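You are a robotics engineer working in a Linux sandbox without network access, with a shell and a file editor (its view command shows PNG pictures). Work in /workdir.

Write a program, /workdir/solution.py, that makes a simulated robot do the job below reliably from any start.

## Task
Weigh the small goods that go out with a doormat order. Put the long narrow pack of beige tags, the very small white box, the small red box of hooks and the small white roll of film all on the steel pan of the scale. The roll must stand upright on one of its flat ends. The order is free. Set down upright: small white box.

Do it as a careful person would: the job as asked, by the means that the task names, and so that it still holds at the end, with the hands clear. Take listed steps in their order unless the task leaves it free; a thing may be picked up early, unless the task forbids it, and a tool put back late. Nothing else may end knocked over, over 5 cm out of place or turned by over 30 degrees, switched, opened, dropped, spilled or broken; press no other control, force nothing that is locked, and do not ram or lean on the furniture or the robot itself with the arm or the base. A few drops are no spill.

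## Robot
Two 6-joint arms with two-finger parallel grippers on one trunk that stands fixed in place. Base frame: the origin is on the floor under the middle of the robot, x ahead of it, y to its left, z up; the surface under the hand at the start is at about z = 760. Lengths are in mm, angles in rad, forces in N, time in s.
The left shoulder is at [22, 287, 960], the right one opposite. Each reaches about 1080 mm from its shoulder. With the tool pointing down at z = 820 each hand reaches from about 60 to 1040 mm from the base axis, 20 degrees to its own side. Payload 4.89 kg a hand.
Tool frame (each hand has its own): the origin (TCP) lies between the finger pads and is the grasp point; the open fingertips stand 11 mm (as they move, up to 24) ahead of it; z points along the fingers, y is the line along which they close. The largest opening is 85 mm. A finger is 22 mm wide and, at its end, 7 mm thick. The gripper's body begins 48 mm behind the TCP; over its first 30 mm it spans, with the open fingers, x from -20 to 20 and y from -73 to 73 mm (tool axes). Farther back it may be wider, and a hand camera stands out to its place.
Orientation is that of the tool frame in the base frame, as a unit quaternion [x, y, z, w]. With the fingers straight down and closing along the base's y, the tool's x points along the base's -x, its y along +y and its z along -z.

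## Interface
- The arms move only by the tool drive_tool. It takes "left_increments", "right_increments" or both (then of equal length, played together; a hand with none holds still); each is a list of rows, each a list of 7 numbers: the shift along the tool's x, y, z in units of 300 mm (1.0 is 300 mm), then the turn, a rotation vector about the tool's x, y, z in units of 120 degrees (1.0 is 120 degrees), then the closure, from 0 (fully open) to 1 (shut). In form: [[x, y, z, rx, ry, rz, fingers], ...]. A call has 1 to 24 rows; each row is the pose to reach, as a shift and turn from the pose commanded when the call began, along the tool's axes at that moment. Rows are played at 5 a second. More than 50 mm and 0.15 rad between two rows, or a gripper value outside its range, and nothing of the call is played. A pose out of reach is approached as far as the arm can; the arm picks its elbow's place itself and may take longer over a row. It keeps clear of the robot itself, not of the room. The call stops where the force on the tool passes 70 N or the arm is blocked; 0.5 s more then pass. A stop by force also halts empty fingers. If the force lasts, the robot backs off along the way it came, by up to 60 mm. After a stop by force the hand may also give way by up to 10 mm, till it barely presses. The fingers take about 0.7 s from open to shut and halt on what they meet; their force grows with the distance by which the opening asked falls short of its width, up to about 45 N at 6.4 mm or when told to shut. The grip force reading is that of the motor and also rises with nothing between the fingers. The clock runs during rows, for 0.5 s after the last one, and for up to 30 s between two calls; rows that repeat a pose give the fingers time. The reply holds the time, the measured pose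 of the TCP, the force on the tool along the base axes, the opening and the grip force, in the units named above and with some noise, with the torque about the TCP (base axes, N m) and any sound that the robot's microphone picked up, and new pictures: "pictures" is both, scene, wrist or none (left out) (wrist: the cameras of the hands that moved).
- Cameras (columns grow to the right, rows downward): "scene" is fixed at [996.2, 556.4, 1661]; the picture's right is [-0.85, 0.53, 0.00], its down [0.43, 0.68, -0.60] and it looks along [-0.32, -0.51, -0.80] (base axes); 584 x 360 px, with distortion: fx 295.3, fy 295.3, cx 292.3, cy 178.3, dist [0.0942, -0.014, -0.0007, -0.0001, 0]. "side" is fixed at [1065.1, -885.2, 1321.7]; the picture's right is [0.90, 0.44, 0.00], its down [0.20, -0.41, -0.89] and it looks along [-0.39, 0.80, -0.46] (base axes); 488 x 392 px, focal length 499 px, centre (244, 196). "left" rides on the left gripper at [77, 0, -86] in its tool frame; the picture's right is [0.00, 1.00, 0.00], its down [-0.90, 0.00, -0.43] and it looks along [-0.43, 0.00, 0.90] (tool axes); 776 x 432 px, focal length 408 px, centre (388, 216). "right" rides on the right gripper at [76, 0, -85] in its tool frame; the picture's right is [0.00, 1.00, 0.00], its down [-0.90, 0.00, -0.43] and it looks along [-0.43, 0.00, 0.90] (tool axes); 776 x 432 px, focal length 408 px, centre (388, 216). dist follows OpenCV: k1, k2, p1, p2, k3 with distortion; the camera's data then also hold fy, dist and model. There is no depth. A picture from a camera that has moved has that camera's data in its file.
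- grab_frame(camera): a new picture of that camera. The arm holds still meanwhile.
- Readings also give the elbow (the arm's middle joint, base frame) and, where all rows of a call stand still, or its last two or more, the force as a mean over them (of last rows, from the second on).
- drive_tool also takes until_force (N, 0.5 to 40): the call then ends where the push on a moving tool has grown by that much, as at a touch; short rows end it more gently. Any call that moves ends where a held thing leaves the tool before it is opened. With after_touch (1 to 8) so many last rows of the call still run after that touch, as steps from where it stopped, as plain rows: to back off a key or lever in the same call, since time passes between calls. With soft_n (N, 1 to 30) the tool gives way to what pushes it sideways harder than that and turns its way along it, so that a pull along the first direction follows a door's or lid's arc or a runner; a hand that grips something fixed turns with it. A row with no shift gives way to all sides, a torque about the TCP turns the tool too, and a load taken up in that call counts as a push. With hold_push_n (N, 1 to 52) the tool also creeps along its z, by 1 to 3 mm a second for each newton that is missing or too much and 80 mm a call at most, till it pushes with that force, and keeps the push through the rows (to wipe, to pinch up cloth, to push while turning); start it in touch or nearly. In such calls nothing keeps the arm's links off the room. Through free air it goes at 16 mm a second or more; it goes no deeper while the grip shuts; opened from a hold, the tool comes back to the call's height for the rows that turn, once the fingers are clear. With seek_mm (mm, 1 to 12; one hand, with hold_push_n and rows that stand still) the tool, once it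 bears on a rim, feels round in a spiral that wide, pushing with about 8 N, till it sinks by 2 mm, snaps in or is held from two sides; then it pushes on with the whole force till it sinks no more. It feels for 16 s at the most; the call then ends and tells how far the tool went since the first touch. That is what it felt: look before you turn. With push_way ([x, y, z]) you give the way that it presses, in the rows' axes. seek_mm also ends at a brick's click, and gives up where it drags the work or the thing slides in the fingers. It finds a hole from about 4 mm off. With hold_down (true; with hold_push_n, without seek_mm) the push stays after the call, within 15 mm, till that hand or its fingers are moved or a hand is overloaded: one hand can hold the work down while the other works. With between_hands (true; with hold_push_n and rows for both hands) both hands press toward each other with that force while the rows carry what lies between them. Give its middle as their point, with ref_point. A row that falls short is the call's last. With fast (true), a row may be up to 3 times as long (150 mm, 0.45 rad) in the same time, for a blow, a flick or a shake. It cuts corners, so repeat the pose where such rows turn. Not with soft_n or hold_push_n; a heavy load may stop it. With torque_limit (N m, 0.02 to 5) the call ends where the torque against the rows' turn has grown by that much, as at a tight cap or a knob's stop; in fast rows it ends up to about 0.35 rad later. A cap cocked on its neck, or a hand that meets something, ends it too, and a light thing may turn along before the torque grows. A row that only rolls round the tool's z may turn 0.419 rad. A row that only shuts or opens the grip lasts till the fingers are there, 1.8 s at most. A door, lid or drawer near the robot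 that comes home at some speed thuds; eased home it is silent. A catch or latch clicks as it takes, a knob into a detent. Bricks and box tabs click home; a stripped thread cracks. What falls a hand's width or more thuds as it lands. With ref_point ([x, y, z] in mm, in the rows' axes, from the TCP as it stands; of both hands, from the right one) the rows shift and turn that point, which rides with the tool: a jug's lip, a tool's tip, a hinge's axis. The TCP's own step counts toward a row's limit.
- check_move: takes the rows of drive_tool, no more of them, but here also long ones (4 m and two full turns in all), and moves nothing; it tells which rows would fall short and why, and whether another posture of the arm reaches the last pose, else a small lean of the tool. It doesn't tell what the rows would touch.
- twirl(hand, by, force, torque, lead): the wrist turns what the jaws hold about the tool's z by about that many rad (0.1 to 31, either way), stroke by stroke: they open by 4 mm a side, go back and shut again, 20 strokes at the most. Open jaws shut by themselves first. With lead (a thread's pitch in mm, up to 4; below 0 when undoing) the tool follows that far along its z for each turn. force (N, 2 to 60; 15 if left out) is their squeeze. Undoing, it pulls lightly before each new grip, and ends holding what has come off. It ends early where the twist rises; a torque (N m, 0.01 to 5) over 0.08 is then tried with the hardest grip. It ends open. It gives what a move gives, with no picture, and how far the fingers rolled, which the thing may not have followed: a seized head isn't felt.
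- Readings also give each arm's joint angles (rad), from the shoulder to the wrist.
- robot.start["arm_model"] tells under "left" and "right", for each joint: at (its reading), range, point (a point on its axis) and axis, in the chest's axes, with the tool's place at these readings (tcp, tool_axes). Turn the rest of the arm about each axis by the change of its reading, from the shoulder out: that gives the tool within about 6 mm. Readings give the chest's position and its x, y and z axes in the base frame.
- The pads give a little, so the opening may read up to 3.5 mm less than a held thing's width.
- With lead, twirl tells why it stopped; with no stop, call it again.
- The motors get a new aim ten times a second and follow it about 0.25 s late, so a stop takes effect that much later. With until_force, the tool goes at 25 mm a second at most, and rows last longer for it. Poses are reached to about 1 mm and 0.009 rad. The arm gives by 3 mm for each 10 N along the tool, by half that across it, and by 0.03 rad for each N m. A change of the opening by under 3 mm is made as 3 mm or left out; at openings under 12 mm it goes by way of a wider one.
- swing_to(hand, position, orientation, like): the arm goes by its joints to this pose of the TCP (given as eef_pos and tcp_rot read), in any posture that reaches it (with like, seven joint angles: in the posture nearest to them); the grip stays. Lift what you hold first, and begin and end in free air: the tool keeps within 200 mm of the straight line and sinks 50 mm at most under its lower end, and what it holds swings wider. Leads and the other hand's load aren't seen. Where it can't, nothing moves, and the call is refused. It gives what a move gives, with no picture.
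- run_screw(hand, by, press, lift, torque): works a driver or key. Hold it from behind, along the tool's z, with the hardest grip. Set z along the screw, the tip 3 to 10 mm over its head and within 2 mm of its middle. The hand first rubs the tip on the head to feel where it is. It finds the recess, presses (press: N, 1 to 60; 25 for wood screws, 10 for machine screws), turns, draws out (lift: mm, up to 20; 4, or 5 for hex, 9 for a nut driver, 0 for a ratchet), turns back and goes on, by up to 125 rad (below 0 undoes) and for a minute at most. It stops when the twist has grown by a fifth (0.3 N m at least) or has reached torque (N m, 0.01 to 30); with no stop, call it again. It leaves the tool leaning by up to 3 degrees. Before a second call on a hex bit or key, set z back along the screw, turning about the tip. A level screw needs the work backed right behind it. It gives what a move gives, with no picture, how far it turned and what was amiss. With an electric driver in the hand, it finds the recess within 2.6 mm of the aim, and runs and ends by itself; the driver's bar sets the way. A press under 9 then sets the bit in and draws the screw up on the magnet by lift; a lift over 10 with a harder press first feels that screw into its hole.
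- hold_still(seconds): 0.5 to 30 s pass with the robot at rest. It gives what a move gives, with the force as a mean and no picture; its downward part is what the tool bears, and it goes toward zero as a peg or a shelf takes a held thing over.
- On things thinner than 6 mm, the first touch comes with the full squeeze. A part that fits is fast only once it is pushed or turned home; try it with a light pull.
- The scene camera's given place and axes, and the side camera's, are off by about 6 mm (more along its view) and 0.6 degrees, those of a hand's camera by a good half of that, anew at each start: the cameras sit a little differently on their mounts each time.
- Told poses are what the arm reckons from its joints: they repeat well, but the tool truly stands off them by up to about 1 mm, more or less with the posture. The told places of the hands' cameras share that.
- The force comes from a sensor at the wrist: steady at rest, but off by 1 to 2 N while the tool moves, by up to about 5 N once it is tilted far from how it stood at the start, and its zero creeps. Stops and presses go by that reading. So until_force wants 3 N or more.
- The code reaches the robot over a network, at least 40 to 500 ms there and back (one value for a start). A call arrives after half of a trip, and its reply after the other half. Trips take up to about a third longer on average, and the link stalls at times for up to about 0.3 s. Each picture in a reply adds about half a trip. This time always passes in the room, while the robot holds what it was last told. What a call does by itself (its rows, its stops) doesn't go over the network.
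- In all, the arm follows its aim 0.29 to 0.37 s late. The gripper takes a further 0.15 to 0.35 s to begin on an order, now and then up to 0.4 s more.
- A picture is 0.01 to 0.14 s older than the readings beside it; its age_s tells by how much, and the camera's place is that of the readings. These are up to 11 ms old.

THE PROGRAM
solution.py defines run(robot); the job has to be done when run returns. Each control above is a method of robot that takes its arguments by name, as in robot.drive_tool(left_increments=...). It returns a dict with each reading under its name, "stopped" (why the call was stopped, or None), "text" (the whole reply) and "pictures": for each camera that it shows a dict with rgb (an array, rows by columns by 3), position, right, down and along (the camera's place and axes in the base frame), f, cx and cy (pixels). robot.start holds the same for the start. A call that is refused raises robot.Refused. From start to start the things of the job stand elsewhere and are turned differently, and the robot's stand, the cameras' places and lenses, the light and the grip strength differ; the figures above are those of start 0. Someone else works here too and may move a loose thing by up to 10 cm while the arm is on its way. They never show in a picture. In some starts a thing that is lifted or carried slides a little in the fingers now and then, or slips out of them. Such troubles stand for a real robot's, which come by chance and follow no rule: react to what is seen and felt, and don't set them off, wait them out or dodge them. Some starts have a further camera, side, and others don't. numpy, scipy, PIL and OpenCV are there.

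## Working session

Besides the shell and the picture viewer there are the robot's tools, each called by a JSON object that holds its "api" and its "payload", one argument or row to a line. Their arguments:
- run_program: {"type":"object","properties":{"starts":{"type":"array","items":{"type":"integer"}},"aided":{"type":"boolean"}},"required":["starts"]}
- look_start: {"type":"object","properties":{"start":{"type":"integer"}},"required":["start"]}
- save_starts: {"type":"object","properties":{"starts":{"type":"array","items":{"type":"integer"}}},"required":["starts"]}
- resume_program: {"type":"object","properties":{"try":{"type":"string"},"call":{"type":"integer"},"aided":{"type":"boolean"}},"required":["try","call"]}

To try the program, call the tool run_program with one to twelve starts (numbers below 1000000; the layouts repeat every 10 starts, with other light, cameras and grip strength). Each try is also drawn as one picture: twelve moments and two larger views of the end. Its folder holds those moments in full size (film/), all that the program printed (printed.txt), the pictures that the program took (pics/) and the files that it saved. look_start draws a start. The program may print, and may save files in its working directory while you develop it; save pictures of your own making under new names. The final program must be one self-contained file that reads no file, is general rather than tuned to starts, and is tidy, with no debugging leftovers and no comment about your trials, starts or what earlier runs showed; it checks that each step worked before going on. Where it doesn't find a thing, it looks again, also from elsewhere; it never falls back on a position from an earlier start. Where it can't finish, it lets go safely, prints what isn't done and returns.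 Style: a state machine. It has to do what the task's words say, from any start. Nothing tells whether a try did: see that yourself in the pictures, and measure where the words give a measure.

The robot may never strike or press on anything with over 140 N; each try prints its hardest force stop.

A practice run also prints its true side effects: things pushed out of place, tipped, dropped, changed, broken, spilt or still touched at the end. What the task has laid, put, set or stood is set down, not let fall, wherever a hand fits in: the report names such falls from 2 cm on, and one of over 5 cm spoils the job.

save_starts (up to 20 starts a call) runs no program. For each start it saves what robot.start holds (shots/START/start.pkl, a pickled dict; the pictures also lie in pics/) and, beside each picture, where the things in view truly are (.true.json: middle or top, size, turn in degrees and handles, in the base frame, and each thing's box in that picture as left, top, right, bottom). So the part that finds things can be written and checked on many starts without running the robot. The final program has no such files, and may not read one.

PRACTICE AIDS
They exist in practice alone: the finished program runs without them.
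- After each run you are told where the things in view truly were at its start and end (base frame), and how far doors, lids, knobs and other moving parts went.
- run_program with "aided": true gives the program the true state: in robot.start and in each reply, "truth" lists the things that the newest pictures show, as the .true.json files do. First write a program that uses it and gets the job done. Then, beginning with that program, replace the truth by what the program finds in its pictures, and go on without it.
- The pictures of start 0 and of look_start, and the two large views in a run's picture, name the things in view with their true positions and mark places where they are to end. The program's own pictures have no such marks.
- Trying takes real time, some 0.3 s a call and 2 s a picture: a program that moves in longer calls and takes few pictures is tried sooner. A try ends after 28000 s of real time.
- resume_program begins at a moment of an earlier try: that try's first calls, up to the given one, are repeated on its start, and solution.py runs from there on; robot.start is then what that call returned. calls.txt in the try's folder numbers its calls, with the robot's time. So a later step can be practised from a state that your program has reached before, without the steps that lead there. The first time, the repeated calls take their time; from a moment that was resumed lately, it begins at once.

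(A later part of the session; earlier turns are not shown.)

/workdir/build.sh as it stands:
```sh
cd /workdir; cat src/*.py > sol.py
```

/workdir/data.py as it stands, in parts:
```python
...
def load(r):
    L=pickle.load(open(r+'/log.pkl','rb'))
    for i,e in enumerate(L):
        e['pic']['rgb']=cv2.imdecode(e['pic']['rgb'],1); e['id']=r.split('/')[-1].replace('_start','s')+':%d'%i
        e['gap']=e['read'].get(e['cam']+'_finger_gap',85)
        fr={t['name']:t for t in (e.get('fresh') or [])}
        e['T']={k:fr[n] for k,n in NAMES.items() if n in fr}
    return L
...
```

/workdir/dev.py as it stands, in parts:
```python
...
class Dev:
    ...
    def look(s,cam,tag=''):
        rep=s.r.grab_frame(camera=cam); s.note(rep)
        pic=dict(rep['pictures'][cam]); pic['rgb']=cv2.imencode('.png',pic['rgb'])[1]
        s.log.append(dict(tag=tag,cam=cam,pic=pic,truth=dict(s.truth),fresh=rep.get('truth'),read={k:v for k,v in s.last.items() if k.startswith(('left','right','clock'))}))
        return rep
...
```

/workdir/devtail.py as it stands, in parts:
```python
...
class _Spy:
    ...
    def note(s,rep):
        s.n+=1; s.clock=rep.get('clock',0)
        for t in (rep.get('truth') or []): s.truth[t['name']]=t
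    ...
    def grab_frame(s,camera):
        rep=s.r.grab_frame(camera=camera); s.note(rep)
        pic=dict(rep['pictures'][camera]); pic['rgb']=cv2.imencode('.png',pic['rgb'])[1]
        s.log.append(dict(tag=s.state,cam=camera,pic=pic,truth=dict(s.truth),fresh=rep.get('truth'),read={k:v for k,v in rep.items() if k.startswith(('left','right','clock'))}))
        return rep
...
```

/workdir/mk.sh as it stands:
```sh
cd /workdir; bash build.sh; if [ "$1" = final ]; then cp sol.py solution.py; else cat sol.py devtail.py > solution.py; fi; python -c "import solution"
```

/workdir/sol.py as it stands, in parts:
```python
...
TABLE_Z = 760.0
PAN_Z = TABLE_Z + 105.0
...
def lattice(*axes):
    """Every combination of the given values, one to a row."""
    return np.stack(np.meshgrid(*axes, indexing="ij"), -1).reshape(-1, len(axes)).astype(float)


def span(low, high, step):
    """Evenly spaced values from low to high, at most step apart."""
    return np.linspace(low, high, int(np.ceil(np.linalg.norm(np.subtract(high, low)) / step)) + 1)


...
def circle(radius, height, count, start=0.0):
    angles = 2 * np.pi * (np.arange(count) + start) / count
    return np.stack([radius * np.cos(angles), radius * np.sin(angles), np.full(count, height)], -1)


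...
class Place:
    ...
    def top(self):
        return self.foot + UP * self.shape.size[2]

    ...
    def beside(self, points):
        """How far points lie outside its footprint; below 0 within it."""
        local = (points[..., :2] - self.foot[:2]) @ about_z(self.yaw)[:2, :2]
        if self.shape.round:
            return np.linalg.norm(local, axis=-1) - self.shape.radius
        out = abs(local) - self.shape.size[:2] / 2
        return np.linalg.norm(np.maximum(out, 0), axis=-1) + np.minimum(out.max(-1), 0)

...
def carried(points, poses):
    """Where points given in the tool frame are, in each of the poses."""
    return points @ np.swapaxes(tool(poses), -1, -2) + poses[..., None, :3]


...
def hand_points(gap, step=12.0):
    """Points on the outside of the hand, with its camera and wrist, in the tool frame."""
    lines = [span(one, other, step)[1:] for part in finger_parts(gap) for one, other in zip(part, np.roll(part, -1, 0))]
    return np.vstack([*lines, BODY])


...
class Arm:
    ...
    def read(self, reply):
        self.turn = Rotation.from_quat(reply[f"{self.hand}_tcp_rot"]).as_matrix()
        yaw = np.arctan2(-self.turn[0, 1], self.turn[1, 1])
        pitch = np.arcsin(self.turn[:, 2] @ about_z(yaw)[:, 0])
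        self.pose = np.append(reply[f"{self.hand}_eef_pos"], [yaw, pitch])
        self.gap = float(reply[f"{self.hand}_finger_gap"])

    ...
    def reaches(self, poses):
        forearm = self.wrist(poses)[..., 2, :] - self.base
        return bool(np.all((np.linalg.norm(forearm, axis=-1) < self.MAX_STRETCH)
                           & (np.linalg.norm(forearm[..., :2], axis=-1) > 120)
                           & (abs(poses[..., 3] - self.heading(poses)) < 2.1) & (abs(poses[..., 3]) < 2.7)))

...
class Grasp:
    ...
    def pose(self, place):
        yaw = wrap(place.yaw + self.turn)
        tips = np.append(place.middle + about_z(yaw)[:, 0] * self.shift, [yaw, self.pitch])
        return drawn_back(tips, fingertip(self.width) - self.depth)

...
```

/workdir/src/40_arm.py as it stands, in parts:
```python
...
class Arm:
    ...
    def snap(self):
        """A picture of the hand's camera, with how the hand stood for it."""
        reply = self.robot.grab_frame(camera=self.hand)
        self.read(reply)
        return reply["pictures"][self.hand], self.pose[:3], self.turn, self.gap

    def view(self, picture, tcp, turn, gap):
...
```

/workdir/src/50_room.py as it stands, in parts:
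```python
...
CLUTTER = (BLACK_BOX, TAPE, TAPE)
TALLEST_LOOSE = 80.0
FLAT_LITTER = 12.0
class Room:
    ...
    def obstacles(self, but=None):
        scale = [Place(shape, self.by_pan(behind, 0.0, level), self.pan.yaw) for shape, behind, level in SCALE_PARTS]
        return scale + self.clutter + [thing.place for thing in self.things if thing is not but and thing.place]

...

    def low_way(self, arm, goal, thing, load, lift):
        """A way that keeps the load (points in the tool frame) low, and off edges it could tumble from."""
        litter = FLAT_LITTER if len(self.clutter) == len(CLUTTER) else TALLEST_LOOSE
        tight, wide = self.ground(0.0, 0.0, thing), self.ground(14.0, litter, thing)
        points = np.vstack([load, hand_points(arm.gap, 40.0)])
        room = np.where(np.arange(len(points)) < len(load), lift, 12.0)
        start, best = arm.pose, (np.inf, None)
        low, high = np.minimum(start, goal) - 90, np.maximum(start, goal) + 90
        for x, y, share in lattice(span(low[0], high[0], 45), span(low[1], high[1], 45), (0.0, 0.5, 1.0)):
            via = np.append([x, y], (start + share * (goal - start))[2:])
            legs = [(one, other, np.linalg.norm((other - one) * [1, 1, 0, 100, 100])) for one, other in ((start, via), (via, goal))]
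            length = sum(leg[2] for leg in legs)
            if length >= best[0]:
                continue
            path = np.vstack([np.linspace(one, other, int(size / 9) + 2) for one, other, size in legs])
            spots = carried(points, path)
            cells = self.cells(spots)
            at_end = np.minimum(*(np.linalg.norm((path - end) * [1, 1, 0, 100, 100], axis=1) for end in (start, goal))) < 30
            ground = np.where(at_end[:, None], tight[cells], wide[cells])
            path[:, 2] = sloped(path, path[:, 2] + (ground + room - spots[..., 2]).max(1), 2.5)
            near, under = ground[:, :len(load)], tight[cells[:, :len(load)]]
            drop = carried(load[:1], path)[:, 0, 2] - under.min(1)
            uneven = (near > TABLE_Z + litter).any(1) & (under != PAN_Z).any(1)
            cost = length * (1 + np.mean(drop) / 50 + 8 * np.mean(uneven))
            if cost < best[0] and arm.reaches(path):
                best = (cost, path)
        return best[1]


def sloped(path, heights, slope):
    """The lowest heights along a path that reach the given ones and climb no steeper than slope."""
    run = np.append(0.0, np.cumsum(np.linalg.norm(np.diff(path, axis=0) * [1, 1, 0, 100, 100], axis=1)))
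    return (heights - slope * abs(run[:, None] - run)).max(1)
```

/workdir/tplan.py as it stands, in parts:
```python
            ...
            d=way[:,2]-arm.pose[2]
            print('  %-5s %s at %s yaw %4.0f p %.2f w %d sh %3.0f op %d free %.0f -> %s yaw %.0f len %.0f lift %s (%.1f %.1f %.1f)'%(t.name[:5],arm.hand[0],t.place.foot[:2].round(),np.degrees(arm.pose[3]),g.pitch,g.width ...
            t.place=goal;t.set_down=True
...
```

```bash
cd /workdir && sed -i 's/g.opening,t),goal/g.opening,760,t),goal/' tplan.py && python tplan.py 0 1 2 3 4 8 9 | cut -c1-170; cat te.out
```

```text
layout 0 [ 710. -350.  855.]
  red b r at [ 507. -125.] yaw   75 p 0.00 w 45 sh   0 op 69 free 21 -> [ 670. -450.  865.] yaw 0 len 498 lift [ 25  25  66  66 130 130 130 130] (0.0 0.0 1.5)
  small r at [755.  38.] yaw  -66 p 0.00 w 21 sh   0 op 45 free 53 -> [ 730. -390.  865.] yaw 0 len 431 lift [ 26  38  26  40 131 131 131 131] (0.0 0.0 1.2)
  roll  l at [878. 315.] yaw    0 p 0.00 w 58 sh   0 op 82 free 14 -> [600.  10. 760.] yaw 0 len 454 lift [44 56 56 56 56 56 56 44] (0.2 1.1 1.7)
  roll  r at [600.  10.] yaw    0 p 0.00 w 58 sh   0 op 82 free 93 -> [ 670. -340.  865.] yaw 0 len 357 lift [ 44  44  44  82 149 149 149 149] (0.0 0.0 1.2)
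  pack  l at [892. 367.] yaw   -3 p 0.00 w 26 sh   0 op 50 free 39 -> [560.  30. 760.] yaw 0 len 601 lift [22 96 34 34 34 34 34 22] (0.1 1.3 2.2)
  pack  r at [560.  30.] yaw    0 p 0.00 w 26 sh   0 op 50 free 86 -> [ 710. -240.  865.] yaw 0 len 317 lift [ 22  34  34  22  22  85 127 127] (0.0 0.0 1.1)
layout 1 [ 710. -450.  855.]
  red b r at [ 589. -213.] yaw  -45 p 0.00 w 45 sh   0 op 69 free 16 -> [ 670. -550.  865.] yaw 0 len 425 lift [ 25  25  25 130 130 130 130 130] (0.0 0.0 1.2)
  small r at [756. -28.] yaw   63 p 0.00 w 21 sh   0 op 45 free 56 -> [ 730. -490.  865.] yaw 0 len 465 lift [ 26  38  38  26 131 131 131 131] (0.0 0.0 1.4)
  roll  l at [892. 198.] yaw    0 p 0.00 w 58 sh   0 op 82 free 17 -> [600. -90. 760.] yaw 0 len 448 lift [44 56 56 56 56 56 56 44] (0.2 1.2 1.8)
  roll  r at [600. -90.] yaw    0 p 0.00 w 58 sh   0 op 82 free 93 -> [ 670. -440.  865.] yaw 0 len 357 lift [ 44  44  44  82 149 149 149 149] (0.0 0.0 1.3)
  pack  l at [892. 268.] yaw   -2 p 0.00 w 26 sh   0 op 50 free 39 -> [560. -70. 760.] yaw 0 len 564 lift [22 96 96 51 34 34 34 22] (0.1 1.3 2.3)
  pack  r at [560. -70.] yaw    0 p 0.00 w 26 sh   0 op 50 free 86 -> [ 710. -340.  865.] yaw 0 len 317 lift [ 22  34  34  22  22  85 127 127] (0.0 0.0 1.5)
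layout 2 [ 710. -400.  855.]
  red b r at [ 577. -175.] yaw   78 p 0.00 w 70 sh   0 op 85 free 17 -> [ 670. -500.  865.] yaw 0 len 344 lift [ 44 130 130 130 130 130 130 130] (0.1 0.0 1.4)
  small r at [ 703. -176.] yaw  -70 p 0.00 w 21 sh  -6 op 45 free 14 -> [ 730. -450.  865.] yaw 0 len 319 lift [ 26  26  26  86 131 131 131 131] (0.1 0.0 1.1)
  roll  l at [878. 265.] yaw    0 p 0.00 w 58 sh   0 op 82 free 14 -> [600. -40. 760.] yaw 0 len 454 lift [44 56 56 56 56 56 56 44] (0.3 1.0 1.5)
  roll  r at [600. -40.] yaw    0 p 0.00 w 58 sh   0 op 82 free 93 -> [ 670. -390.  865.] yaw 0 len 357 lift [ 44  44  44  82 149 149 149 149] (0.0 0.0 1.0)
  pack  l at [892. 317.] yaw   -3 p 0.00 w 26 sh   0 op 50 free 39 -> [560. -20. 760.] yaw 0 len 545 lift [22 96 34 96 83 34 34 22] (0.1 1.8 3.2)
  pack  r at [560. -20.] yaw    0 p 0.00 w 26 sh   0 op 50 free 86 -> [ 710. -290.  865.] yaw 0 len 317 lift [ 22  34  34  22  22  85 127 127] (0.0 0.0 1.6)
layout 3 [ 660. -350.  855.]
  red b r at [ 509. -119.] yaw   90 p 0.00 w 45 sh   0 op 69 free 22 -> [ 620. -450.  865.] yaw 0 len 414 lift [ 25  25  38 113 130 130 130 130] (0.0 0.0 2.0)
  small r at [475.  55.] yaw    1 p 0.00 w 21 sh   0 op 45 free 70 -> [ 680. -390.  865.] yaw 0 len 491 lift [ 26  26  26  65 131 131 131 131] (0.0 0.0 2.8)
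  roll  l at [828. 315.] yaw    0 p 0.00 w 58 sh   0 op 82 free 14 -> [550.  10. 760.] yaw 0 len 454 lift [44 56 56 56 56 56 56 44] (0.3 1.3 2.5)
  roll  r at [550.  10.] yaw    0 p 0.00 w 58 sh   0 op 82 free 93 -> [ 620. -340.  865.] yaw 0 len 357 lift [ 44  44  44  82 149 149 149 149] (0.0 0.0 2.3)
  pack  l at [842. 367.] yaw   -3 p 0.00 w 26 sh   0 op 50 free 39 -> [510.  30. 760.] yaw 0 len 616 lift [22 34 34 34 34 34 34 22] (0.3 2.5 2.8)
  pack  r at [510.  30.] yaw    0 p 0.00 w 26 sh   0 op 50 free 86 -> [ 660. -240.  865.] yaw 0 len 317 lift [ 22  34  34  22  22  85 127 127] (0.0 0.0 1.6)
layout 4 [ 710. -400.  855.]
  red b r at [ 482. -153.] yaw  -29 p 0.00 w 45 sh   0 op 69 free 48 -> [ 670. -500.  865.] yaw 0 len 468 lift [ 25  25  66 130 130 130 130 130] (0.0 0.0 2.4)
  small r at [ 697. -123.] yaw  -35 p 0.00 w 21 sh   0 op 45 free 51 -> [ 730. -440.  865.] yaw 0 len 320 lift [ 26  26  40 131 131 131 131 131] (0.0 0.0 1.2)
  roll  l at [878. 265.] yaw    0 p 0.00 w 58 sh   0 op 82 free 14 -> [600. -40. 760.] yaw 0 len 454 lift [44 56 56 56 56 56 56 44] (0.3 1.4 2.3)
  roll  r at [600. -40.] yaw    0 p 0.00 w 58 sh   0 op 82 free 93 -> [ 670. -390.  865.] yaw 0 len 357 lift [ 44  44  44  82 149 149 149 149] (0.0 0.0 1.8)
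  pack  l at [892. 317.] yaw   -3 p 0.00 w 26 sh   0 op 50 free 39 -> [560. -20. 760.] yaw 0 len 545 lift [22 96 34 96 83 34 34 22] (0.2 1.7 2.7)
  pack  r at [560. -20.] yaw    0 p 0.00 w 26 sh   0 op 50 free 86 -> [ 710. -290.  865.] yaw 0 len 317 lift [ 22  34  34  22  22  85 127 127] (0.0 0.0 1.5)
layout 8 [ 660. -450.  855.]
  red b r at [ 496. -145.] yaw   -6 p 0.00 w 45 sh   0 op 69 free 75 -> [ 620. -550.  865.] yaw 0 len 440 lift [ 25  25  84 130 130 130 130 130] (0.0 0.0 2.1)
  small r at [445.  42.] yaw   70 p 0.00 w 40 sh   0 op 64 free 26 -> [ 680. -490.  865.] yaw 0 len 588 lift [ 26  26  26  26 131 131 131 131] (0.1 0.0 3.5)
  roll  l at [828. 215.] yaw    0 p 0.00 w 58 sh   0 op 82 free 14 -> [550. -90. 760.] yaw 0 len 454 lift [44 56 56 56 56 56 56 44] (0.4 1.4 2.5)
  roll  r at [550. -90.] yaw    0 p 0.00 w 58 sh   0 op 82 free 93 -> [ 620. -440.  865.] yaw 0 len 357 lift [ 44  44  44  82 149 149 149 149] (0.0 0.0 2.0)
  pack  l at [842. 268.] yaw   -2 p 0.00 w 26 sh   0 op 50 free 39 -> [510. -70. 760.] yaw 0 len 602 lift [22 96 34 34 34 34 34 22] (0.1 1.9 3.3)
  pack  r at [510. -70.] yaw    0 p 0.00 w 26 sh   0 op 50 free 86 -> [ 660. -340.  865.] yaw 0 len 317 lift [ 22  34  34  22  22  85 127 127] (0.0 0.0 1.9)
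layout 9 [ 710. -450.  855.]
  red b r at [ 598. -147.] yaw  -23 p 0.00 w 45 sh   0 op 69 free 65 -> [ 670. -550.  865.] yaw 0 len 538 lift [ 25  25  25 106 130 130 130 130] (0.0 0.0 1.9)
  small r at [ 662. -248.] yaw  -55 p 0.50 w 21 sh   0 op 45 free 15 -> [ 740. -500.  865.] yaw 0 len 271 lift [ 41 128 128 128 128 128 128 128] (0.5 0.0 1.2)
  roll  l at [878. 215.] yaw    0 p 0.00 w 58 sh   0 op 82 free 14 -> [600. -90. 760.] yaw 0 len 454 lift [44 56 56 56 56 56 56 44] (0.4 1.6 2.2)
  roll  r at [600. -90.] yaw    0 p 0.00 w 58 sh   0 op 82 free 93 -> [ 670. -440.  865.] yaw 0 len 357 lift [ 44  44  44  82 149 149 149 149] (0.0 0.0 1.4)
  pack  l at [892. 267.] yaw   -3 p 0.00 w 26 sh   0 op 50 free 39 -> [560. -70. 760.] yaw 0 len 563 lift [22 96 96 52 34 34 34 22] (0.1 1.8 3.8)
  pack  r at [560. -70.] yaw    0 p 0.00 w 26 sh   0 op 50 free 86 -> [ 710. -340.  865.] yaw 0 len 317 lift [ 22  34  34  22  22  85 127 127] (0.0 0.0 1.9)
```

```bash
cd /workdir && python - <<'E'
s=open('src/50_room.py').read()
a=s.index("    def low_way(")
s=s[:a]+'''    def low_way(self, arm, goal, thing, load, lift):
        """A way that keeps the load (points in the tool frame) low, and off edges it could tumble from."""
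        litter = FLAT_LITTER if len(self.clutter) == len(CLUTTER) else TALLEST_LOOSE
        tight, wide = self.ground(0.0, 0.0, thing), self.ground(14.0, litter, thing)
        points = np.vstack([load, hand_points(arm.gap, 40.0)])
        above = np.where(np.arange(len(points)) < len(load), lift, 12.0)
        start, aside = arm.pose, self.step_clear(arm.pose, load, lift, thing)
        low, high = np.minimum(start, goal) - 80, np.maximum(start, goal) + 80
        best = (np.inf, None)
        for x, y, turn in lattice(span(low[0], high[0], 40), span(low[1], high[1], 40), (0.0, -0.8, 0.8)):
            via = np.append([x, y], (start + goal)[2:] / 2 + [0.0, turn, 0.0])
            corners = np.array([start, aside, via, goal])
            marks = run_along(corners)
            if marks[-1] >= best[0]:
                continue
            run = span(0.0, marks[-1] + 1, 8.0)
            path = np.column_stack([np.interp(run, marks, column) for column in corners.T])
            spots = carried(points, path)
            cells = self.cells(spots)
            at_end = np.minimum(run, marks[-1] - run) < 25
            ground = np.where(at_end[:, None], tight[cells], wide[cells])
            path[:, 2] = sloped(path, path[:, 2] + (ground + above - spots[..., 2]).max(1), 2.5)
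            near, under = ground[:, :len(load)], tight[cells[:, :len(load)]]
            drop = carried(load[:1], path)[:, 0, 2] - under.min(1)
            uneven = (near > TABLE_Z + litter).any(1) & (under != PAN_Z).any(1)
            cost = marks[-1] * (1 + np.mean(drop) / 50 + 10 * np.mean(uneven))
            if cost < best[0] and arm.reaches(path):
                best = (cost, path)
        return best[1]

    def step_clear(self, pose, load, lift, thing):
        """The pose, or one a short step aside if that takes the load farther from something tall."""
        steps = pose + np.pad(circle(20.0, 0.0, 12), ((1, 0), (0, 2)))
        spots = carried(load, steps)
        gaps = [other.beside(spots).min(1) for other in self.obstacles(thing) if other.top[2] > spots[0, 0, 2] + lift]
        return steps[np.argmax(np.minimum(np.min(gaps, 0), 30.0))]


def run_along(path):
    """The level length of a path up to each of its poses; a turn counts as the way of a point 100 mm out."""
    return np.append(0.0, np.cumsum(np.linalg.norm(np.diff(path, axis=0) * [1, 1, 0, 100, 100], axis=1)))


def sloped(path, heights, slope):
    """The lowest heights along a path that reach the given ones and climb no steeper than slope."""
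    run = run_along(path)
    return (heights - slope * abs(run[:, None] - run)).max(1)
'''
open('src/50_room.py','w').write(s)
E
python tplan.py 0 1 2 8 9 | grep -v "roll" | cut -c1-170; cat te.out
```

```text
layout 0 [ 710. -350.  855.]
  red b r at [ 507. -125.] yaw   75 p 0.00 w 45 sh   0 op 69 free 21 -> [ 670. -450.  865.] yaw 0 len 469 lift [ 25  25  38 106 130 130 130 130] (0.0 0.0 2.6)
  small r at [755.  38.] yaw  -66 p 0.00 w 21 sh   0 op 45 free 53 -> [ 730. -390.  865.] yaw 0 len 431 lift [ 26  38  26  26 131 131 131 131] (0.0 0.0 2.1)
  pack  l at [892. 367.] yaw   -3 p 0.00 w 26 sh   0 op 50 free 39 -> [560.  30. 760.] yaw 0 len 598 lift [22 34 34 34 36 34 34 22] (0.1 2.0 4.1)
  pack  r at [560.  30.] yaw    0 p 0.00 w 26 sh   0 op 50 free 86 -> [ 710. -240.  865.] yaw 0 len 311 lift [ 22  34  34  22  22 107 127 127] (0.0 0.0 2.0)
layout 1 [ 710. -450.  855.]
  red b r at [ 589. -213.] yaw  -45 p 0.00 w 45 sh   0 op 69 free 16 -> [ 670. -550.  865.] yaw 0 len 368 lift [ 25  51 130 130 130 130 130 130] (0.0 0.0 1.9)
  small r at [756. -28.] yaw   63 p 0.00 w 21 sh   0 op 45 free 56 -> [ 730. -490.  865.] yaw 0 len 464 lift [ 26  38  38  26 131 131 131 131] (0.0 0.0 2.1)
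  pack  l at [892. 268.] yaw   -2 p 0.00 w 26 sh   0 op 50 free 39 -> [560. -70. 760.] yaw 0 len 568 lift [22 56 96 34 36 34 34 22] (0.1 1.6 3.9)
  pack  r at [560. -70.] yaw    0 p 0.00 w 26 sh   0 op 50 free 86 -> [ 710. -340.  865.] yaw 0 len 311 lift [ 22  34  34  22  22 107 127 127] (0.0 0.0 2.0)
layout 2 [ 710. -400.  855.]
  red b r at [ 577. -175.] yaw   78 p 0.00 w 70 sh   0 op 85 free 17 -> [ 670. -500.  865.] yaw 0 len 345 lift [ 50 130 130 130 130 130 130 130] (0.1 0.0 1.8)
  small r at [ 703. -176.] yaw  -70 p 0.00 w 21 sh  -6 op 45 free 14 -> [ 730. -450.  865.] yaw 0 len 308 lift [ 26  26  92 131 131 131 131 131] (0.1 0.0 1.2)
  pack  l at [892. 317.] yaw   -3 p 0.00 w 26 sh   0 op 50 free 39 -> [560. -20. 760.] yaw 0 len 573 lift [22 34 34 34 83 34 34 22] (0.1 2.0 4.1)
  pack  r at [560. -20.] yaw    0 p 0.00 w 26 sh   0 op 50 free 86 -> [ 710. -290.  865.] yaw 0 len 311 lift [ 22  34  34  22  22 107 127 127] (0.0 0.0 1.7)
layout 8 [ 660. -450.  855.]
  red b r at [ 496. -145.] yaw   -6 p 0.00 w 45 sh   0 op 69 free 75 -> [ 620. -550.  865.] yaw 0 len 447 lift [ 25  25  74 130 130 130 130 130] (0.0 0.0 2.5)
  small r at [445.  42.] yaw   70 p 0.00 w 40 sh   0 op 64 free 26 -> [ 680. -490.  865.] yaw 0 len 609 lift [ 26  26  26  26 131 131 131 131] (0.1 0.0 3.9)
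  pack  l at [842. 268.] yaw   -2 p 0.00 w 26 sh   0 op 50 free 39 -> [510. -70. 760.] yaw 0 len 598 lift [22 34 34 34 36 34 34 22] (0.1 2.0 4.4)
  pack  r at [510. -70.] yaw    0 p 0.00 w 26 sh   0 op 50 free 86 -> [ 660. -340.  865.] yaw 0 len 311 lift [ 22  34  34  22  22 107 127 127] (0.1 0.1 1.8)
layout 9 [ 710. -450.  855.]
  red b r at [ 598. -147.] yaw  -23 p 0.00 w 45 sh   0 op 69 free 65 -> [ 670. -550.  865.] yaw 0 len 508 lift [ 25  27  25 130 130 130 130 130] (0.0 0.0 2.5)
  small r at [ 662. -248.] yaw  -55 p 0.50 w 21 sh   0 op 45 free 15 -> [ 740. -500.  865.] yaw 0 len 314 lift [ 23  23 109 128 128 128 128 128] (0.5 0.0 1.4)
  pack  l at [892. 267.] yaw   -3 p 0.00 w 26 sh   0 op 50 free 39 -> [560. -70. 760.] yaw 0 len 567 lift [22 56 96 34 36 34 34 22] (0.1 2.0 4.1)
  pack  r at [560. -70.] yaw    0 p 0.00 w 26 sh   0 op 50 free 86 -> [ 710. -340.  865.] yaw 0 len 311 lift [ 22  34  34  22  22 107 127 127] (0.0 0.0 2.2)
```

```bash
cd /workdir && bash mk.sh; sleep 240; cat te.out; pgrep -f te.py
```

```text
2305
2323
2324
```

{"api": "run_program", "payload": {
  "starts": [2],
  "aided": true
}}

```text
start 2: the program crashed; ended at 7 s after 3 calls; force stops 0; side effects: none; picture: runs/006_start2/film.png
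truly, at the start (base frame, mm): white film roll middle [878.0, 265.0, 792.0], turned -90.0 degrees; parcel scale pan top [710.0, -400.0, 865.0], turned -90.0 degrees; pack of kraft tags middle [892.0, 317.0, 769.0], turned -93.0 degrees; small white box middle [703.0, -176.0, 773.0], turned 20.0 degrees; red box of hooks middle [577.0, -175.0, 772.0], turned 168.0 degrees; parcel scale middle [690.0, -400.0, 970.0], turned -90.0 degrees; black divider board middle [672.0, 247.0, 835.0], turned -112.0 degrees; amber parcel tape middle [518.0, 179.0, 782.0], turned -90.0 degrees; yellow parcel tape middle [536.0, 284.0, 784.0], turned -90.0 degrees; mat grip pack middle [663.0, 151.0, 776.0], turned -93.0 degrees; mat grip pack middle [661.0, 196.0, 776.0], turned -93.0 degrees; mat grip pack middle [669.0, 195.0, 768.0], turned -93.0 degrees; mat grip pack middle [671.0, 240.0, 776.0], turned -93.0 degrees; black grip box middle [697.0, 217.0, 797.0], turned -93.0 degrees; mat grip pack middle [667.0, 240.0, 768.0], turned -93.0 degrees; mat grip pack middle [670.0, 284.0, 776.0], turned -93.0 degrees
truly, at the end (base frame, mm): white film roll middle [878.0, 265.0, 792.0], turned -90.0 degrees; parcel scale pan top [710.0, -400.0, 865.0], turned -90.0 degrees; pack of kraft tags middle [892.0, 317.0, 769.0], turned -93.0 degrees; small white box middle [703.0, -176.0, 773.0], turned 20.0 degrees; red box of hooks middle [577.0, -175.0, 772.0], turned 168.0 degrees; parcel scale tare button middle [546.0, -460.0, 824.0], slid to -0.0 (shut 0.0, open 2.0); parcel scale middle [690.0, -400.0, 970.0], turned -90.0 degrees
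truly, parts that move: parcel scale tare button slides from 0 (shut) to 2 (open) mm: -0 at the start, -0 to -0 on the way, -0 at the end
Traceback (most recent call last):
  File "solution.py", line 1273, in run
    try: Job(spy).run()
         ~~~~~~~~~~~~^^
  File "solution.py", line 940, in run
    state = state()
  File "solution.py", line 1255, in g
    try: nxt=f(self)
             ~^^^^^^
  File "solution.py", line 956, in find_scale
    found = self.arm.look().find(PAN, PAN_Z - PAN.size[2], WORK_AREA, 1)
            ~~~~~~~~~~~~~^^
  File "solution.py", line 590, in look
    return self.view(*self.snap())
                      ~~~~~~~~~^^
  File "solution.py", line 580, in snap
    self.read(reply)
    ~~~~~~~~~^^^^^^^
  File "solution.py", line 511, in read
    self.turn = Rotation.from_quat(reply[f"{self.hand}_tcp_rot"]).as_matrix()
                                   ~~~~~^^^^^^^^^^^^^^^^^^^^^^^^
KeyError: 'right_tcp_rot'
```

```bash
cd /workdir && python - <<'E'
s=open('src/40_arm.py').read()
s=s.replace("""        reply = self.robot.grab_frame(camera=self.hand)
        self.read(reply)
        return reply["pictures"][self.hand], self.pose[:3], self.turn, self.gap
""","""        picture = self.robot.grab_frame(camera=self.hand)["pictures"][self.hand]
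        return picture, self.pose[:3], self.turn, self.gap
""")
open('src/40_arm.py','w').write(s)
s=open('devtail.py').read()
s=s.replace("s.n=0\n","s.n=0; s.last=dict(r.start)\n").replace("s.clock=rep.get('clock',0)","s.last.update(rep); s.clock=s.last['clock']").replace("for k,v in rep.items() if","for k,v in s.last.items() if")
open('devtail.py','w').write(s)
E
bash mk.sh; cat te.out; top -bn1 | head -12
```

```text
red   start  n 32 true min/10%/med 0.85 0.88 0.92  false med/90%/max 0.44 0.57 0.64 wrong 0 err 4.2/8.4 yaw 2.5 t 1.2
red   survey n 40 true min/10%/med 0.81 0.89 0.93  false med/90%/max 0.39 0.56 0.69 wrong 0 err 3.2/8.4 yaw 2.9 t 1.4
red   far    n 16 true min/10%/med 0.87 0.92 0.96  false med/90%/max 0.00 0.07 0.16 wrong 0 err 1.8/5.7 yaw 1.7 t 1.1
red   near   n 16 true min/10%/med 0.96 0.98 0.99  false med/90%/max 0.00 0.10 0.17 wrong 0 err 1.5/2.6 yaw 1.5 t 1.4
red   low    n 15 true min/10%/med 0.85 0.93 0.98  false med/90%/max 0.12 0.14 0.16 wrong 0 err 1.5/8.6 yaw 1.2 t 1.9
red   at     n 14 true min/10%/med 0.70 0.95 0.98  false med/90%/max 0.14 0.19 0.21 wrong 0 err 1.3/1.9 yaw 1.4 t 3.0
red   left   n 13 true min/10%/med 0.96 0.96 0.98  false med/90%/max 0.00 0.08 0.11 wrong 0 err 1.1/2.1 yaw 1.6 t 1.4
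red   final  n 13 true min/10%/med 0.93 0.93 0.95  false med/90%/max 0.10 0.34 0.39 wrong 0 err 2.0/3.4 yaw 0.8 t 1.2
white start  n 48 true min/10%/med 0.00 0.63 0.79  false med/90%/max 0.48 0.56 0.59 wrong 1 err 3.9/11.9 yaw 3.7 t 2.1
white survey n 46 true min/10%/med 0.63 0.71 0.78  false med/90%/max 0.50 0.56 0.77 wrong 0 err 2.1/8.8 yaw 5.4 t 2.3
white far    n 15 true min/10%/med 0.77 0.79 0.84  false med/90%/max 0.47 0.55 0.59 wrong 0 err 1.8/3.0 yaw 3.2 t 1.8
white near   n 15 true min/10%/med 0.69 0.73 0.83  false med/90%/max 0.47 0.55 0.56 wrong 0 err 1.4/2.3 yaw 1.5 t 2.0
white low    n 15 true min/10%/med 0.75 0.76 0.79  false med/90%/max 0.47 0.56 0.61 wrong 0 err 0.9/2.7 yaw 1.6 t 1.9
white at     n 15 true min/10%/med 0.75 0.76 0.81  false med/90%/max 0.36 0.57 0.60 wrong 0 err 1.3/2.1 yaw 1.0 t 2.1
white left   n 13 true min/10%/med 0.79 0.79 0.81  false med/90%/max 0.43 0.45 0.46 wrong 0 err 1.1/2.7 yaw 1.9 t 1.8
white final  n 26 true min/10%/med 0.67 0.69 0.78  false med/90%/max 0.44 0.46 0.52 wrong 0 err 2.3/6.9 yaw 3.4 t 0.8
roll  start  n 14 true min/10%/med 0.86 0.87 0.91  false med/90%/max 0.28 0.37 0.89 wrong 0 err 5.0/11.2 yaw 0.0 t 0.4
roll  survey n 28 true min/10%/med 0.87 0.89 0.93  false med/90%/max 0.30 0.36 0.41 wrong 0 err 4.8/10.9 yaw 0.0 t 0.4
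roll  far    n 32 true min/10%/med 0.92 0.93 0.96  false med/90%/max 0.12 0.30 0.33 wrong 0 err 1.9/7.1 yaw 0.0 t 1.3
roll  near   n 32 true min/10%/med 0.92 0.94 0.95  false med/90%/max 0.06 0.23 0.27 wrong 0 err 1.5/5.7 yaw 0.0 t 1.4
roll  low    n 32 true min/10%/med 0.65 0.80 0.87  false med/90%/max 0.07 0.23 0.27 wrong 0 err 2.2/5.5 yaw 0.0 t 2.4
roll  at     n 31 true min/10%/med 0.38 0.51 0.78  false med/90%/max 0.09 0.19 0.27 wrong 0 err 1.2/5.2 yaw 0.0 t 6.2
roll  left   n 25 true min/10%/med 0.73 0.92 0.95  false med/90%/max 0.19 0.21 0.23 wrong 0 err 1.9/6.0 yaw 0.0 t 1.5
roll  final  n 26 true min/10%/med 0.93 0.94 0.96  false med/90%/max 0.18 0.21 0.25 wrong 0 err 1.4/3.4 yaw 0.0 t 0.6
tags  start  n  6 true min/10%/med 0.42 0.52 0.63  false med/90%/max 0.36 0.49 0.62 wrong 0 err 4.7/11.7 yaw 0.9 t 1.7
tags  survey n 20 true min/10%/med 0.00 0.32 0.68  false med/90%/max 0.38 0.49 0.55 wrong 3 err 4.8/10.4 yaw 4.7 t 2.2
tags  far    n 28 true min/10%/med 0.77 0.81 0.97  false med/90%/max 0.61 0.72 0.75 wrong 0 err 2.6/6.9 yaw 1.7 t 1.6
tags  near   n 28 true min/10%/med 0.00 0.82 0.92  false med/90%/max 0.61 0.67 0.77 wrong 1 err 2.1/6.0 yaw 1.1 t 2.0
tags  low    n 28 true min/10%/med 0.68 0.73 0.98  false med/90%/max 0.58 0.62 0.64 wrong 0 err 3.3/6.9 yaw 1.0 t 2.1
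tags  at     n 10 true min/10%/med 0.00 0.00 0.87  false med/90%/max 0.68 0.80 0.87 wrong 2 err 4.6/8.8 yaw 0.6 t 2.7
tags  left   n 26 true min/10%/med 0.00 0.90 0.96  false med/90%/max 0.60 0.67 0.79 wrong 2 err 2.2/5.9 yaw 0.9 t 1.9
tags  final  n 26 true min/10%/med 0.94 0.95 0.96  false med/90%/max 0.51 0.57 0.61 wrong 0 err 2.0/4.2 yaw 0.8 t 0.9
top - 20:14:18 up  2:14,  0 users,  load average: 0.37, 1.56, 1.69
Tasks: 80 total, 1 running, 79 sleep, 0 d-sleep, 0 stopped, 0 zombie
%Cpu(s):  0.0 us,  0.0 sy,  0.0 ni, 97.7 id,  2.3 wa,  0.0 hi,  0.0 si,  0.0 st 
MiB Mem :   3984.7 total,   3431.8 free,    352.8 used,    420.1 buff/cache     
MiB Swap:      0.0 total,      0.0 free,      0.0 used.   3632.0 avail Mem 

  PID USER      PR  NI    VIRT    RES    SHR S  %CPU  %MEM     TIME+ COMMAND
 2328 root      20   0       0      0      0 I   4.9   0.0   0:06.74 kdamond.0
    1 root      10 -10   66864  12812   9888 S   0.0   0.3   0:34.90 process_a+
    2 root      20   0       0      0      0 S   0.0   0.0   0:00.01 kthreadd
    3 root      20   0       0      0      0 S   0.0   0.0   0:00.00 pool_work+
    4 root       0 -20       0      0      0 I   0.0   0.0   0:00.00 kworker/R+
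```

{"api": "run_program", "payload": {
  "starts": [2],
  "aided": true
}}

```text
start 2: the program ran to its end; ended at 343 s after 134 calls; force stops 0; side effects: none; picture: runs/007_start2/film.png
truly, at the start (base frame, mm): white film roll middle [878.0, 265.0, 792.0], turned -90.0 degrees; parcel scale pan top [710.0, -400.0, 865.0], turned -90.0 degrees; pack of kraft tags middle [892.0, 317.0, 769.0], turned -93.0 degrees; small white box middle [703.0, -176.0, 773.0], turned 20.0 degrees; red box of hooks middle [577.0, -175.0, 772.0], turned 168.0 degrees; parcel scale middle [690.0, -400.0, 970.0], turned -90.0 degrees; black divider board middle [672.0, 247.0, 835.0], turned -112.0 degrees; amber parcel tape middle [518.0, 179.0, 782.0], turned -90.0 degrees; yellow parcel tape middle [536.0, 284.0, 784.0], turned -90.0 degrees; mat grip pack middle [663.0, 151.0, 776.0], turned -93.0 degrees; mat grip pack middle [661.0, 196.0, 776.0], turned -93.0 degrees; mat grip pack middle [669.0, 195.0, 768.0], turned -93.0 degrees; mat grip pack middle [671.0, 240.0, 776.0], turned -93.0 degrees; black grip box middle [697.0, 217.0, 797.0], turned -93.0 degrees; mat grip pack middle [667.0, 240.0, 768.0], turned -93.0 degrees; mat grip pack middle [670.0, 284.0, 776.0], turned -93.0 degrees
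truly, at the end (base frame, mm): white film roll middle [666.0, -393.0, 896.0], turned -90.0 degrees; parcel scale pan top [710.0, -400.0, 865.0], turned -90.0 degrees; pack of kraft tags middle [708.0, -293.0, 873.0], turned -90.0 degrees; small white box middle [728.0, -442.0, 878.0], turned 90.0 degrees; red box of hooks middle [669.0, -503.0, 877.0], turned 90.0 degrees; parcel scale tare button middle [546.0, -460.0, 824.0], slid to -0.0 (shut 0.0, open 2.0)
truly, parts that move: parcel scale tare button slides from 0 (shut) to 2 (open) mm: -0 at the start, -0 to -0 on the way, -0 at the end; stapler arm turns from 0 (shut) to 9 (open) degrees: -0 at the start, -0 to -0 on the way, -0 at the end
All four things are on the pan.
```

```bash
cd /workdir && cat runs/007_start2/dbg.txt; cat te.out
```

```text
   6.3 #3 p1 find_scale>survey (2s) 
  31.3 #18 p8 survey>choose (45s) pan 226x315x10 [ 706 -403  855] y0 s0.00
    195x190x74 [700 218 760] y-3 s0.89
    101x101x46 [516 178 760] y0 s0.73
    101x101x46 [534 282 760] y0 s0.67
    red box of hooks 70x45x24 [ 577 -177  760] y-13 s0.93
    small white box 40x21x26 [ 700 -176  760] y-72 s0.87
    roll of film 58x58x62 [881 266 760] y0 s0.94
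    pack of tags 165x26x16 [890 318 760] y-3 s0.65
    [array([ 0.4, -1.9, -5.5]), array([0., 0., 0.])]
  69.0 #21 p9 look_closer>approach (2s) red 70x45x24 [ 577 -178  760] y-12 s1.00 err [ 0 -3  0] tilt 0 | right yaw 78 p 0.00 w 70 sh 0 op 85
  73.8 #24 p10 approach>pick_up (1s) red 70x45x24 [ 577 -178  760] y-12 s1.00 err [ 0 -3  0] tilt 0
  81.8 #27 p10 pick_up>choose_goals (0s) gap 69.2
  91.5 #29 p10 carry>set_down (1s) to 70x45x24 [ 666 -503  865] y-90 s0.00
   stop#31 stopped in row 19 (right hand): the force on the tool changed by as much as was asked; the [ 666. -503.  885.] 69.2 [0.1, -0.3, 0.7]
 102.3 #34 p10 set_down>check (0s) 
 103.9 #36 p11 check>choose (1s) red 70x45x24 [ 668 -503  865] y90 s0.98 err [-1  0  0] tilt 0
 109.3 #38 p12 look_closer>approach (2s) small 40x21x26 [ 703 -175  760] y-70 s0.84 err [0 1 0] tilt 0 | right yaw -70 p 0.00 w 21 sh 0 op 45
 120.0 #43 p13 approach>choose (1s) small 40x21x26 [ 703 -175  760] y-70 s0.84 err [-96  18   0] tilt 0
 121.7 #45 p14 look_closer>approach (2s) small 40x21x26 [ 800 -192  760] y-67 s0.86 err [1 1 0] tilt 0 | right yaw -67 p 0.25 w 21 sh 0 op 45
 129.5 #49 p15 approach>pick_up (1s) small 40x21x26 [ 799 -192  760] y-67 s0.86 err [0 1 0] tilt 0
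 137.0 #52 p15 pick_up>choose_goals (0s) gap 21.3
 146.7 #54 p15 carry>set_down (1s) to 40x21x26 [ 726 -443  865] y0 s0.00
   stop#56 stopped in row 19 (right hand): the force on the tool changed by as much as was asked; the [ 722. -443.  894.] 21.3 [-0.4, -0.2, 1.3]
 157.9 #59 p15 set_down>check (0s) 
 160.0 #61 p16 check>choose (1s) small 40x21x26 [ 725 -443  865] y-1 s0.78 err [-3 -1  0] tilt 0
 168.6 #64 p17 look_closer>approach (1s) roll 58x58x62 [878 266 760] y0 s0.97 err [ 0  1 -1] tilt 0 | left yaw 0 p 0.00 w 58 sh 0 op 82
 173.1 #67 p18 approach>pick_up (1s) roll 58x58x62 [878 265 760] y0 s0.97 err [ 0  0 -1] tilt 0
 181.9 #70 p18 pick_up>choose_goals (0s) gap 58.0
 189.3 #71 p18 carry>set_down (2s) to 58x58x62 [736 -43 760] y0 s0.00
   stop#73 stopped in row 19 (left hand): the force on the tool changed by as much as was asked; the  [736. -43. 802.] 58.0 [0.1, 0.8, 0.4]
 200.2 #76 p18 set_down>check (0s) 
 202.1 #78 p19 check>choose (2s) roll 58x58x62 [739 -41 760] y0 s0.86 err [3 1 0] tilt 0
 212.4 #81 p20 look_closer>approach (2s) roll 58x58x62 [737 -43 760] y0 s0.85 err [ 1 -1  0] tilt 0 | right yaw 0 p 0.00 w 58 sh 0 op 82
 216.9 #84 p21 approach>pick_up (1s) roll 58x58x62 [735 -43 760] y0 s0.85 err [-1 -1  0] tilt 0
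 225.6 #87 p21 pick_up>choose_goals (0s) gap 58.0
 234.0 #89 p21 carry>set_down (1s) to 58x58x62 [ 666 -393  865] y0 s0.00
   stop#91 stopped in row 20 (right hand): the force on the tool changed by as much as was asked; the [ 666. -393.  907.] 58.0 [-0.4, 0.3, 0.6]
 245.1 #94 p21 set_down>check (0s) 
 247.0 #96 p22 check>choose (1s) roll 58x58x62 [ 663 -393  865] y0 s0.94 err [-3  0  0] tilt 0
 255.4 #99 p23 look_closer>approach (2s) pack 165x26x16 [893 319 760] y-2 s0.88 err [ 1  2 -1] tilt 1 | left yaw -2 p 0.00 w 26 sh 0 op 50
 260.8 #102 p24 approach>pick_up (1s) pack 165x26x16 [893 318 760] y-2 s0.88 err [ 1  1 -1] tilt 1
 268.0 #105 p24 pick_up>choose_goals (0s) gap 25.6
 279.1 #107 p24 carry>set_down (2s) to 165x26x16 [696 -23 760] y0 s0.00
   stop#109 stopped in row 19 (left hand): the force on the tool changed by as much as was asked; the  [696. -23. 787.] 25.6 [0.5, 0.2, 0.3]
 290.9 #112 p24 set_down>check (0s) 
 292.5 #114 p25 check>choose (2s) pack 165x26x16 [695 -22 760] y-0 s0.94 err [ 0  1 -1] tilt 0
 302.9 #117 p26 look_closer>approach (2s) pack 165x26x16 [693 -24 760] y-1 s0.95 err [-2 -1 -1] tilt 0 | right yaw -1 p 0.00 w 26 sh 0 op 50
 308.4 #120 p27 approach>pick_up (1s) pack 165x26x16 [693 -24 760] y-1 s0.95 err [-2 -1 -1] tilt 0
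 315.6 #123 p27 pick_up>choose_goals (0s) gap 25.6
 321.2 #124 p27 carry>set_down (1s) to 165x26x16 [ 706 -293  865] y0 s0.00
   stop#126 stopped in row 19 (right hand): the force on the tool changed by as much as was asked; the [ 706. -293.  892.] 25.6 [-0.9, 0.2, 1.1]
 332.7 #129 p27 set_down>check (0s) 
 334.4 #131 p28 check>choose (2s) pack 165x26x16 [ 706 -293  865] y1 s0.95 err [-2  0  0] tilt 0
 334.4 #131 p28 choose>verify (0s) 
 338.2 #133 p29 verify>finish (1s) 
 342.8 #134 p29 finish>None (0s) 
red   start  n 32 true min/10%/med 0.85 0.88 0.92  false med/90%/max 0.44 0.57 0.64 wrong 0 err 4.2/8.4 yaw 2.5 t 1.2
red   survey n 40 true min/10%/med 0.81 0.89 0.93  false med/90%/max 0.39 0.56 0.69 wrong 0 err 3.2/8.4 yaw 2.9 t 1.4
red   far    n 16 true min/10%/med 0.87 0.92 0.96  false med/90%/max 0.00 0.07 0.16 wrong 0 err 1.8/5.7 yaw 1.7 t 1.1
red   near   n 16 true min/10%/med 0.96 0.98 0.99  false med/90%/max 0.00 0.10 0.17 wrong 0 err 1.5/2.6 yaw 1.5 t 1.4
red   low    n 15 true min/10%/med 0.85 0.93 0.98  false med/90%/max 0.12 0.14 0.16 wrong 0 err 1.5/8.6 yaw 1.2 t 1.9
red   at     n 14 true min/10%/med 0.70 0.95 0.98  false med/90%/max 0.14 0.19 0.21 wrong 0 err 1.3/1.9 yaw 1.4 t 3.0
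red   left   n 13 true min/10%/med 0.96 0.96 0.98  false med/90%/max 0.00 0.08 0.11 wrong 0 err 1.1/2.1 yaw 1.6 t 1.4
red   final  n 13 true min/10%/med 0.93 0.93 0.95  false med/90%/max 0.10 0.34 0.39 wrong 0 err 2.0/3.4 yaw 0.8 t 1.2
white start  n 48 true min/10%/med 0.00 0.63 0.79  false med/90%/max 0.48 0.56 0.59 wrong 1 err 3.9/11.9 yaw 3.7 t 2.1
white survey n 46 true min/10%/med 0.63 0.71 0.78  false med/90%/max 0.50 0.56 0.77 wrong 0 err 2.1/8.8 yaw 5.4 t 2.3
white far    n 15 true min/10%/med 0.77 0.79 0.84  false med/90%/max 0.47 0.55 0.59 wrong 0 err 1.8/3.0 yaw 3.2 t 1.8
white near   n 15 true min/10%/med 0.69 0.73 0.83  false med/90%/max 0.47 0.55 0.56 wrong 0 err 1.4/2.3 yaw 1.5 t 2.0
white low    n 15 true min/10%/med 0.75 0.76 0.79  false med/90%/max 0.47 0.56 0.61 wrong 0 err 0.9/2.7 yaw 1.6 t 1.9
white at     n 15 true min/10%/med 0.75 0.76 0.81  false med/90%/max 0.36 0.57 0.60 wrong 0 err 1.3/2.1 yaw 1.0 t 2.1
white left   n 13 true min/10%/med 0.79 0.79 0.81  false med/90%/max 0.43 0.45 0.46 wrong 0 err 1.1/2.7 yaw 1.9 t 1.8
white final  n 26 true min/10%/med 0.67 0.69 0.78  false med/90%/max 0.44 0.46 0.52 wrong 0 err 2.3/6.9 yaw 3.4 t 0.8
roll  start  n 14 true min/10%/med 0.86 0.87 0.91  false med/90%/max 0.28 0.37 0.89 wrong 0 err 5.0/11.2 yaw 0.0 t 0.4
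roll  survey n 28 true min/10%/med 0.87 0.89 0.93  false med/90%/max 0.30 0.36 0.41 wrong 0 err 4.8/10.9 yaw 0.0 t 0.4
roll  far    n 32 true min/10%/med 0.92 0.93 0.96  false med/90%/max 0.12 0.30 0.33 wrong 0 err 1.9/7.1 yaw 0.0 t 1.3
roll  near   n 32 true min/10%/med 0.92 0.94 0.95  false med/90%/max 0.06 0.23 0.27 wrong 0 err 1.5/5.7 yaw 0.0 t 1.4
roll  low    n 32 true min/10%/med 0.65 0.80 0.87  false med/90%/max 0.07 0.23 0.27 wrong 0 err 2.2/5.5 yaw 0.0 t 2.4
roll  at     n 31 true min/10%/med 0.38 0.51 0.78  false med/90%/max 0.09 0.19 0.27 wrong 0 err 1.2/5.2 yaw 0.0 t 6.2
roll  left   n 25 true min/10%/med 0.73 0.92 0.95  false med/90%/max 0.19 0.21 0.23 wrong 0 err 1.9/6.0 yaw 0.0 t 1.5
roll  final  n 26 true min/10%/med 0.93 0.94 0.96  false med/90%/max 0.18 0.21 0.25 wrong 0 err 1.4/3.4 yaw 0.0 t 0.6
tags  start  n  6 true min/10%/med 0.42 0.52 0.63  false med/90%/max 0.36 0.49 0.62 wrong 0 err 4.7/11.7 yaw 0.9 t 1.7
tags  survey n 20 true min/10%/med 0.00 0.32 0.68  false med/90%/max 0.38 0.49 0.55 wrong 3 err 4.8/10.4 yaw 4.7 t 2.2
tags  far    n 28 true min/10%/med 0.77 0.81 0.97  false med/90%/max 0.61 0.72 0.75 wrong 0 err 2.6/6.9 yaw 1.7 t 1.6
tags  near   n 28 true min/10%/med 0.00 0.82 0.92  false med/90%/max 0.61 0.67 0.77 wrong 1 err 2.1/6.0 yaw 1.1 t 2.0
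tags  low    n 28 true min/10%/med 0.68 0.73 0.98  false med/90%/max 0.58 0.62 0.64 wrong 0 err 3.3/6.9 yaw 1.0 t 2.1
tags  at     n 10 true min/10%/med 0.00 0.00 0.87  false med/90%/max 0.68 0.80 0.87 wrong 2 err 4.6/8.8 yaw 0.6 t 2.7
tags  left   n 26 true min/10%/med 0.00 0.90 0.96  false med/90%/max 0.60 0.67 0.79 wrong 2 err 2.2/5.9 yaw 0.9 t 1.9
tags  final  n 26 true min/10%/med 0.94 0.95 0.96  false med/90%/max 0.51 0.57 0.61 wrong 0 err 2.0/4.2 yaw 0.8 t 0.9
```

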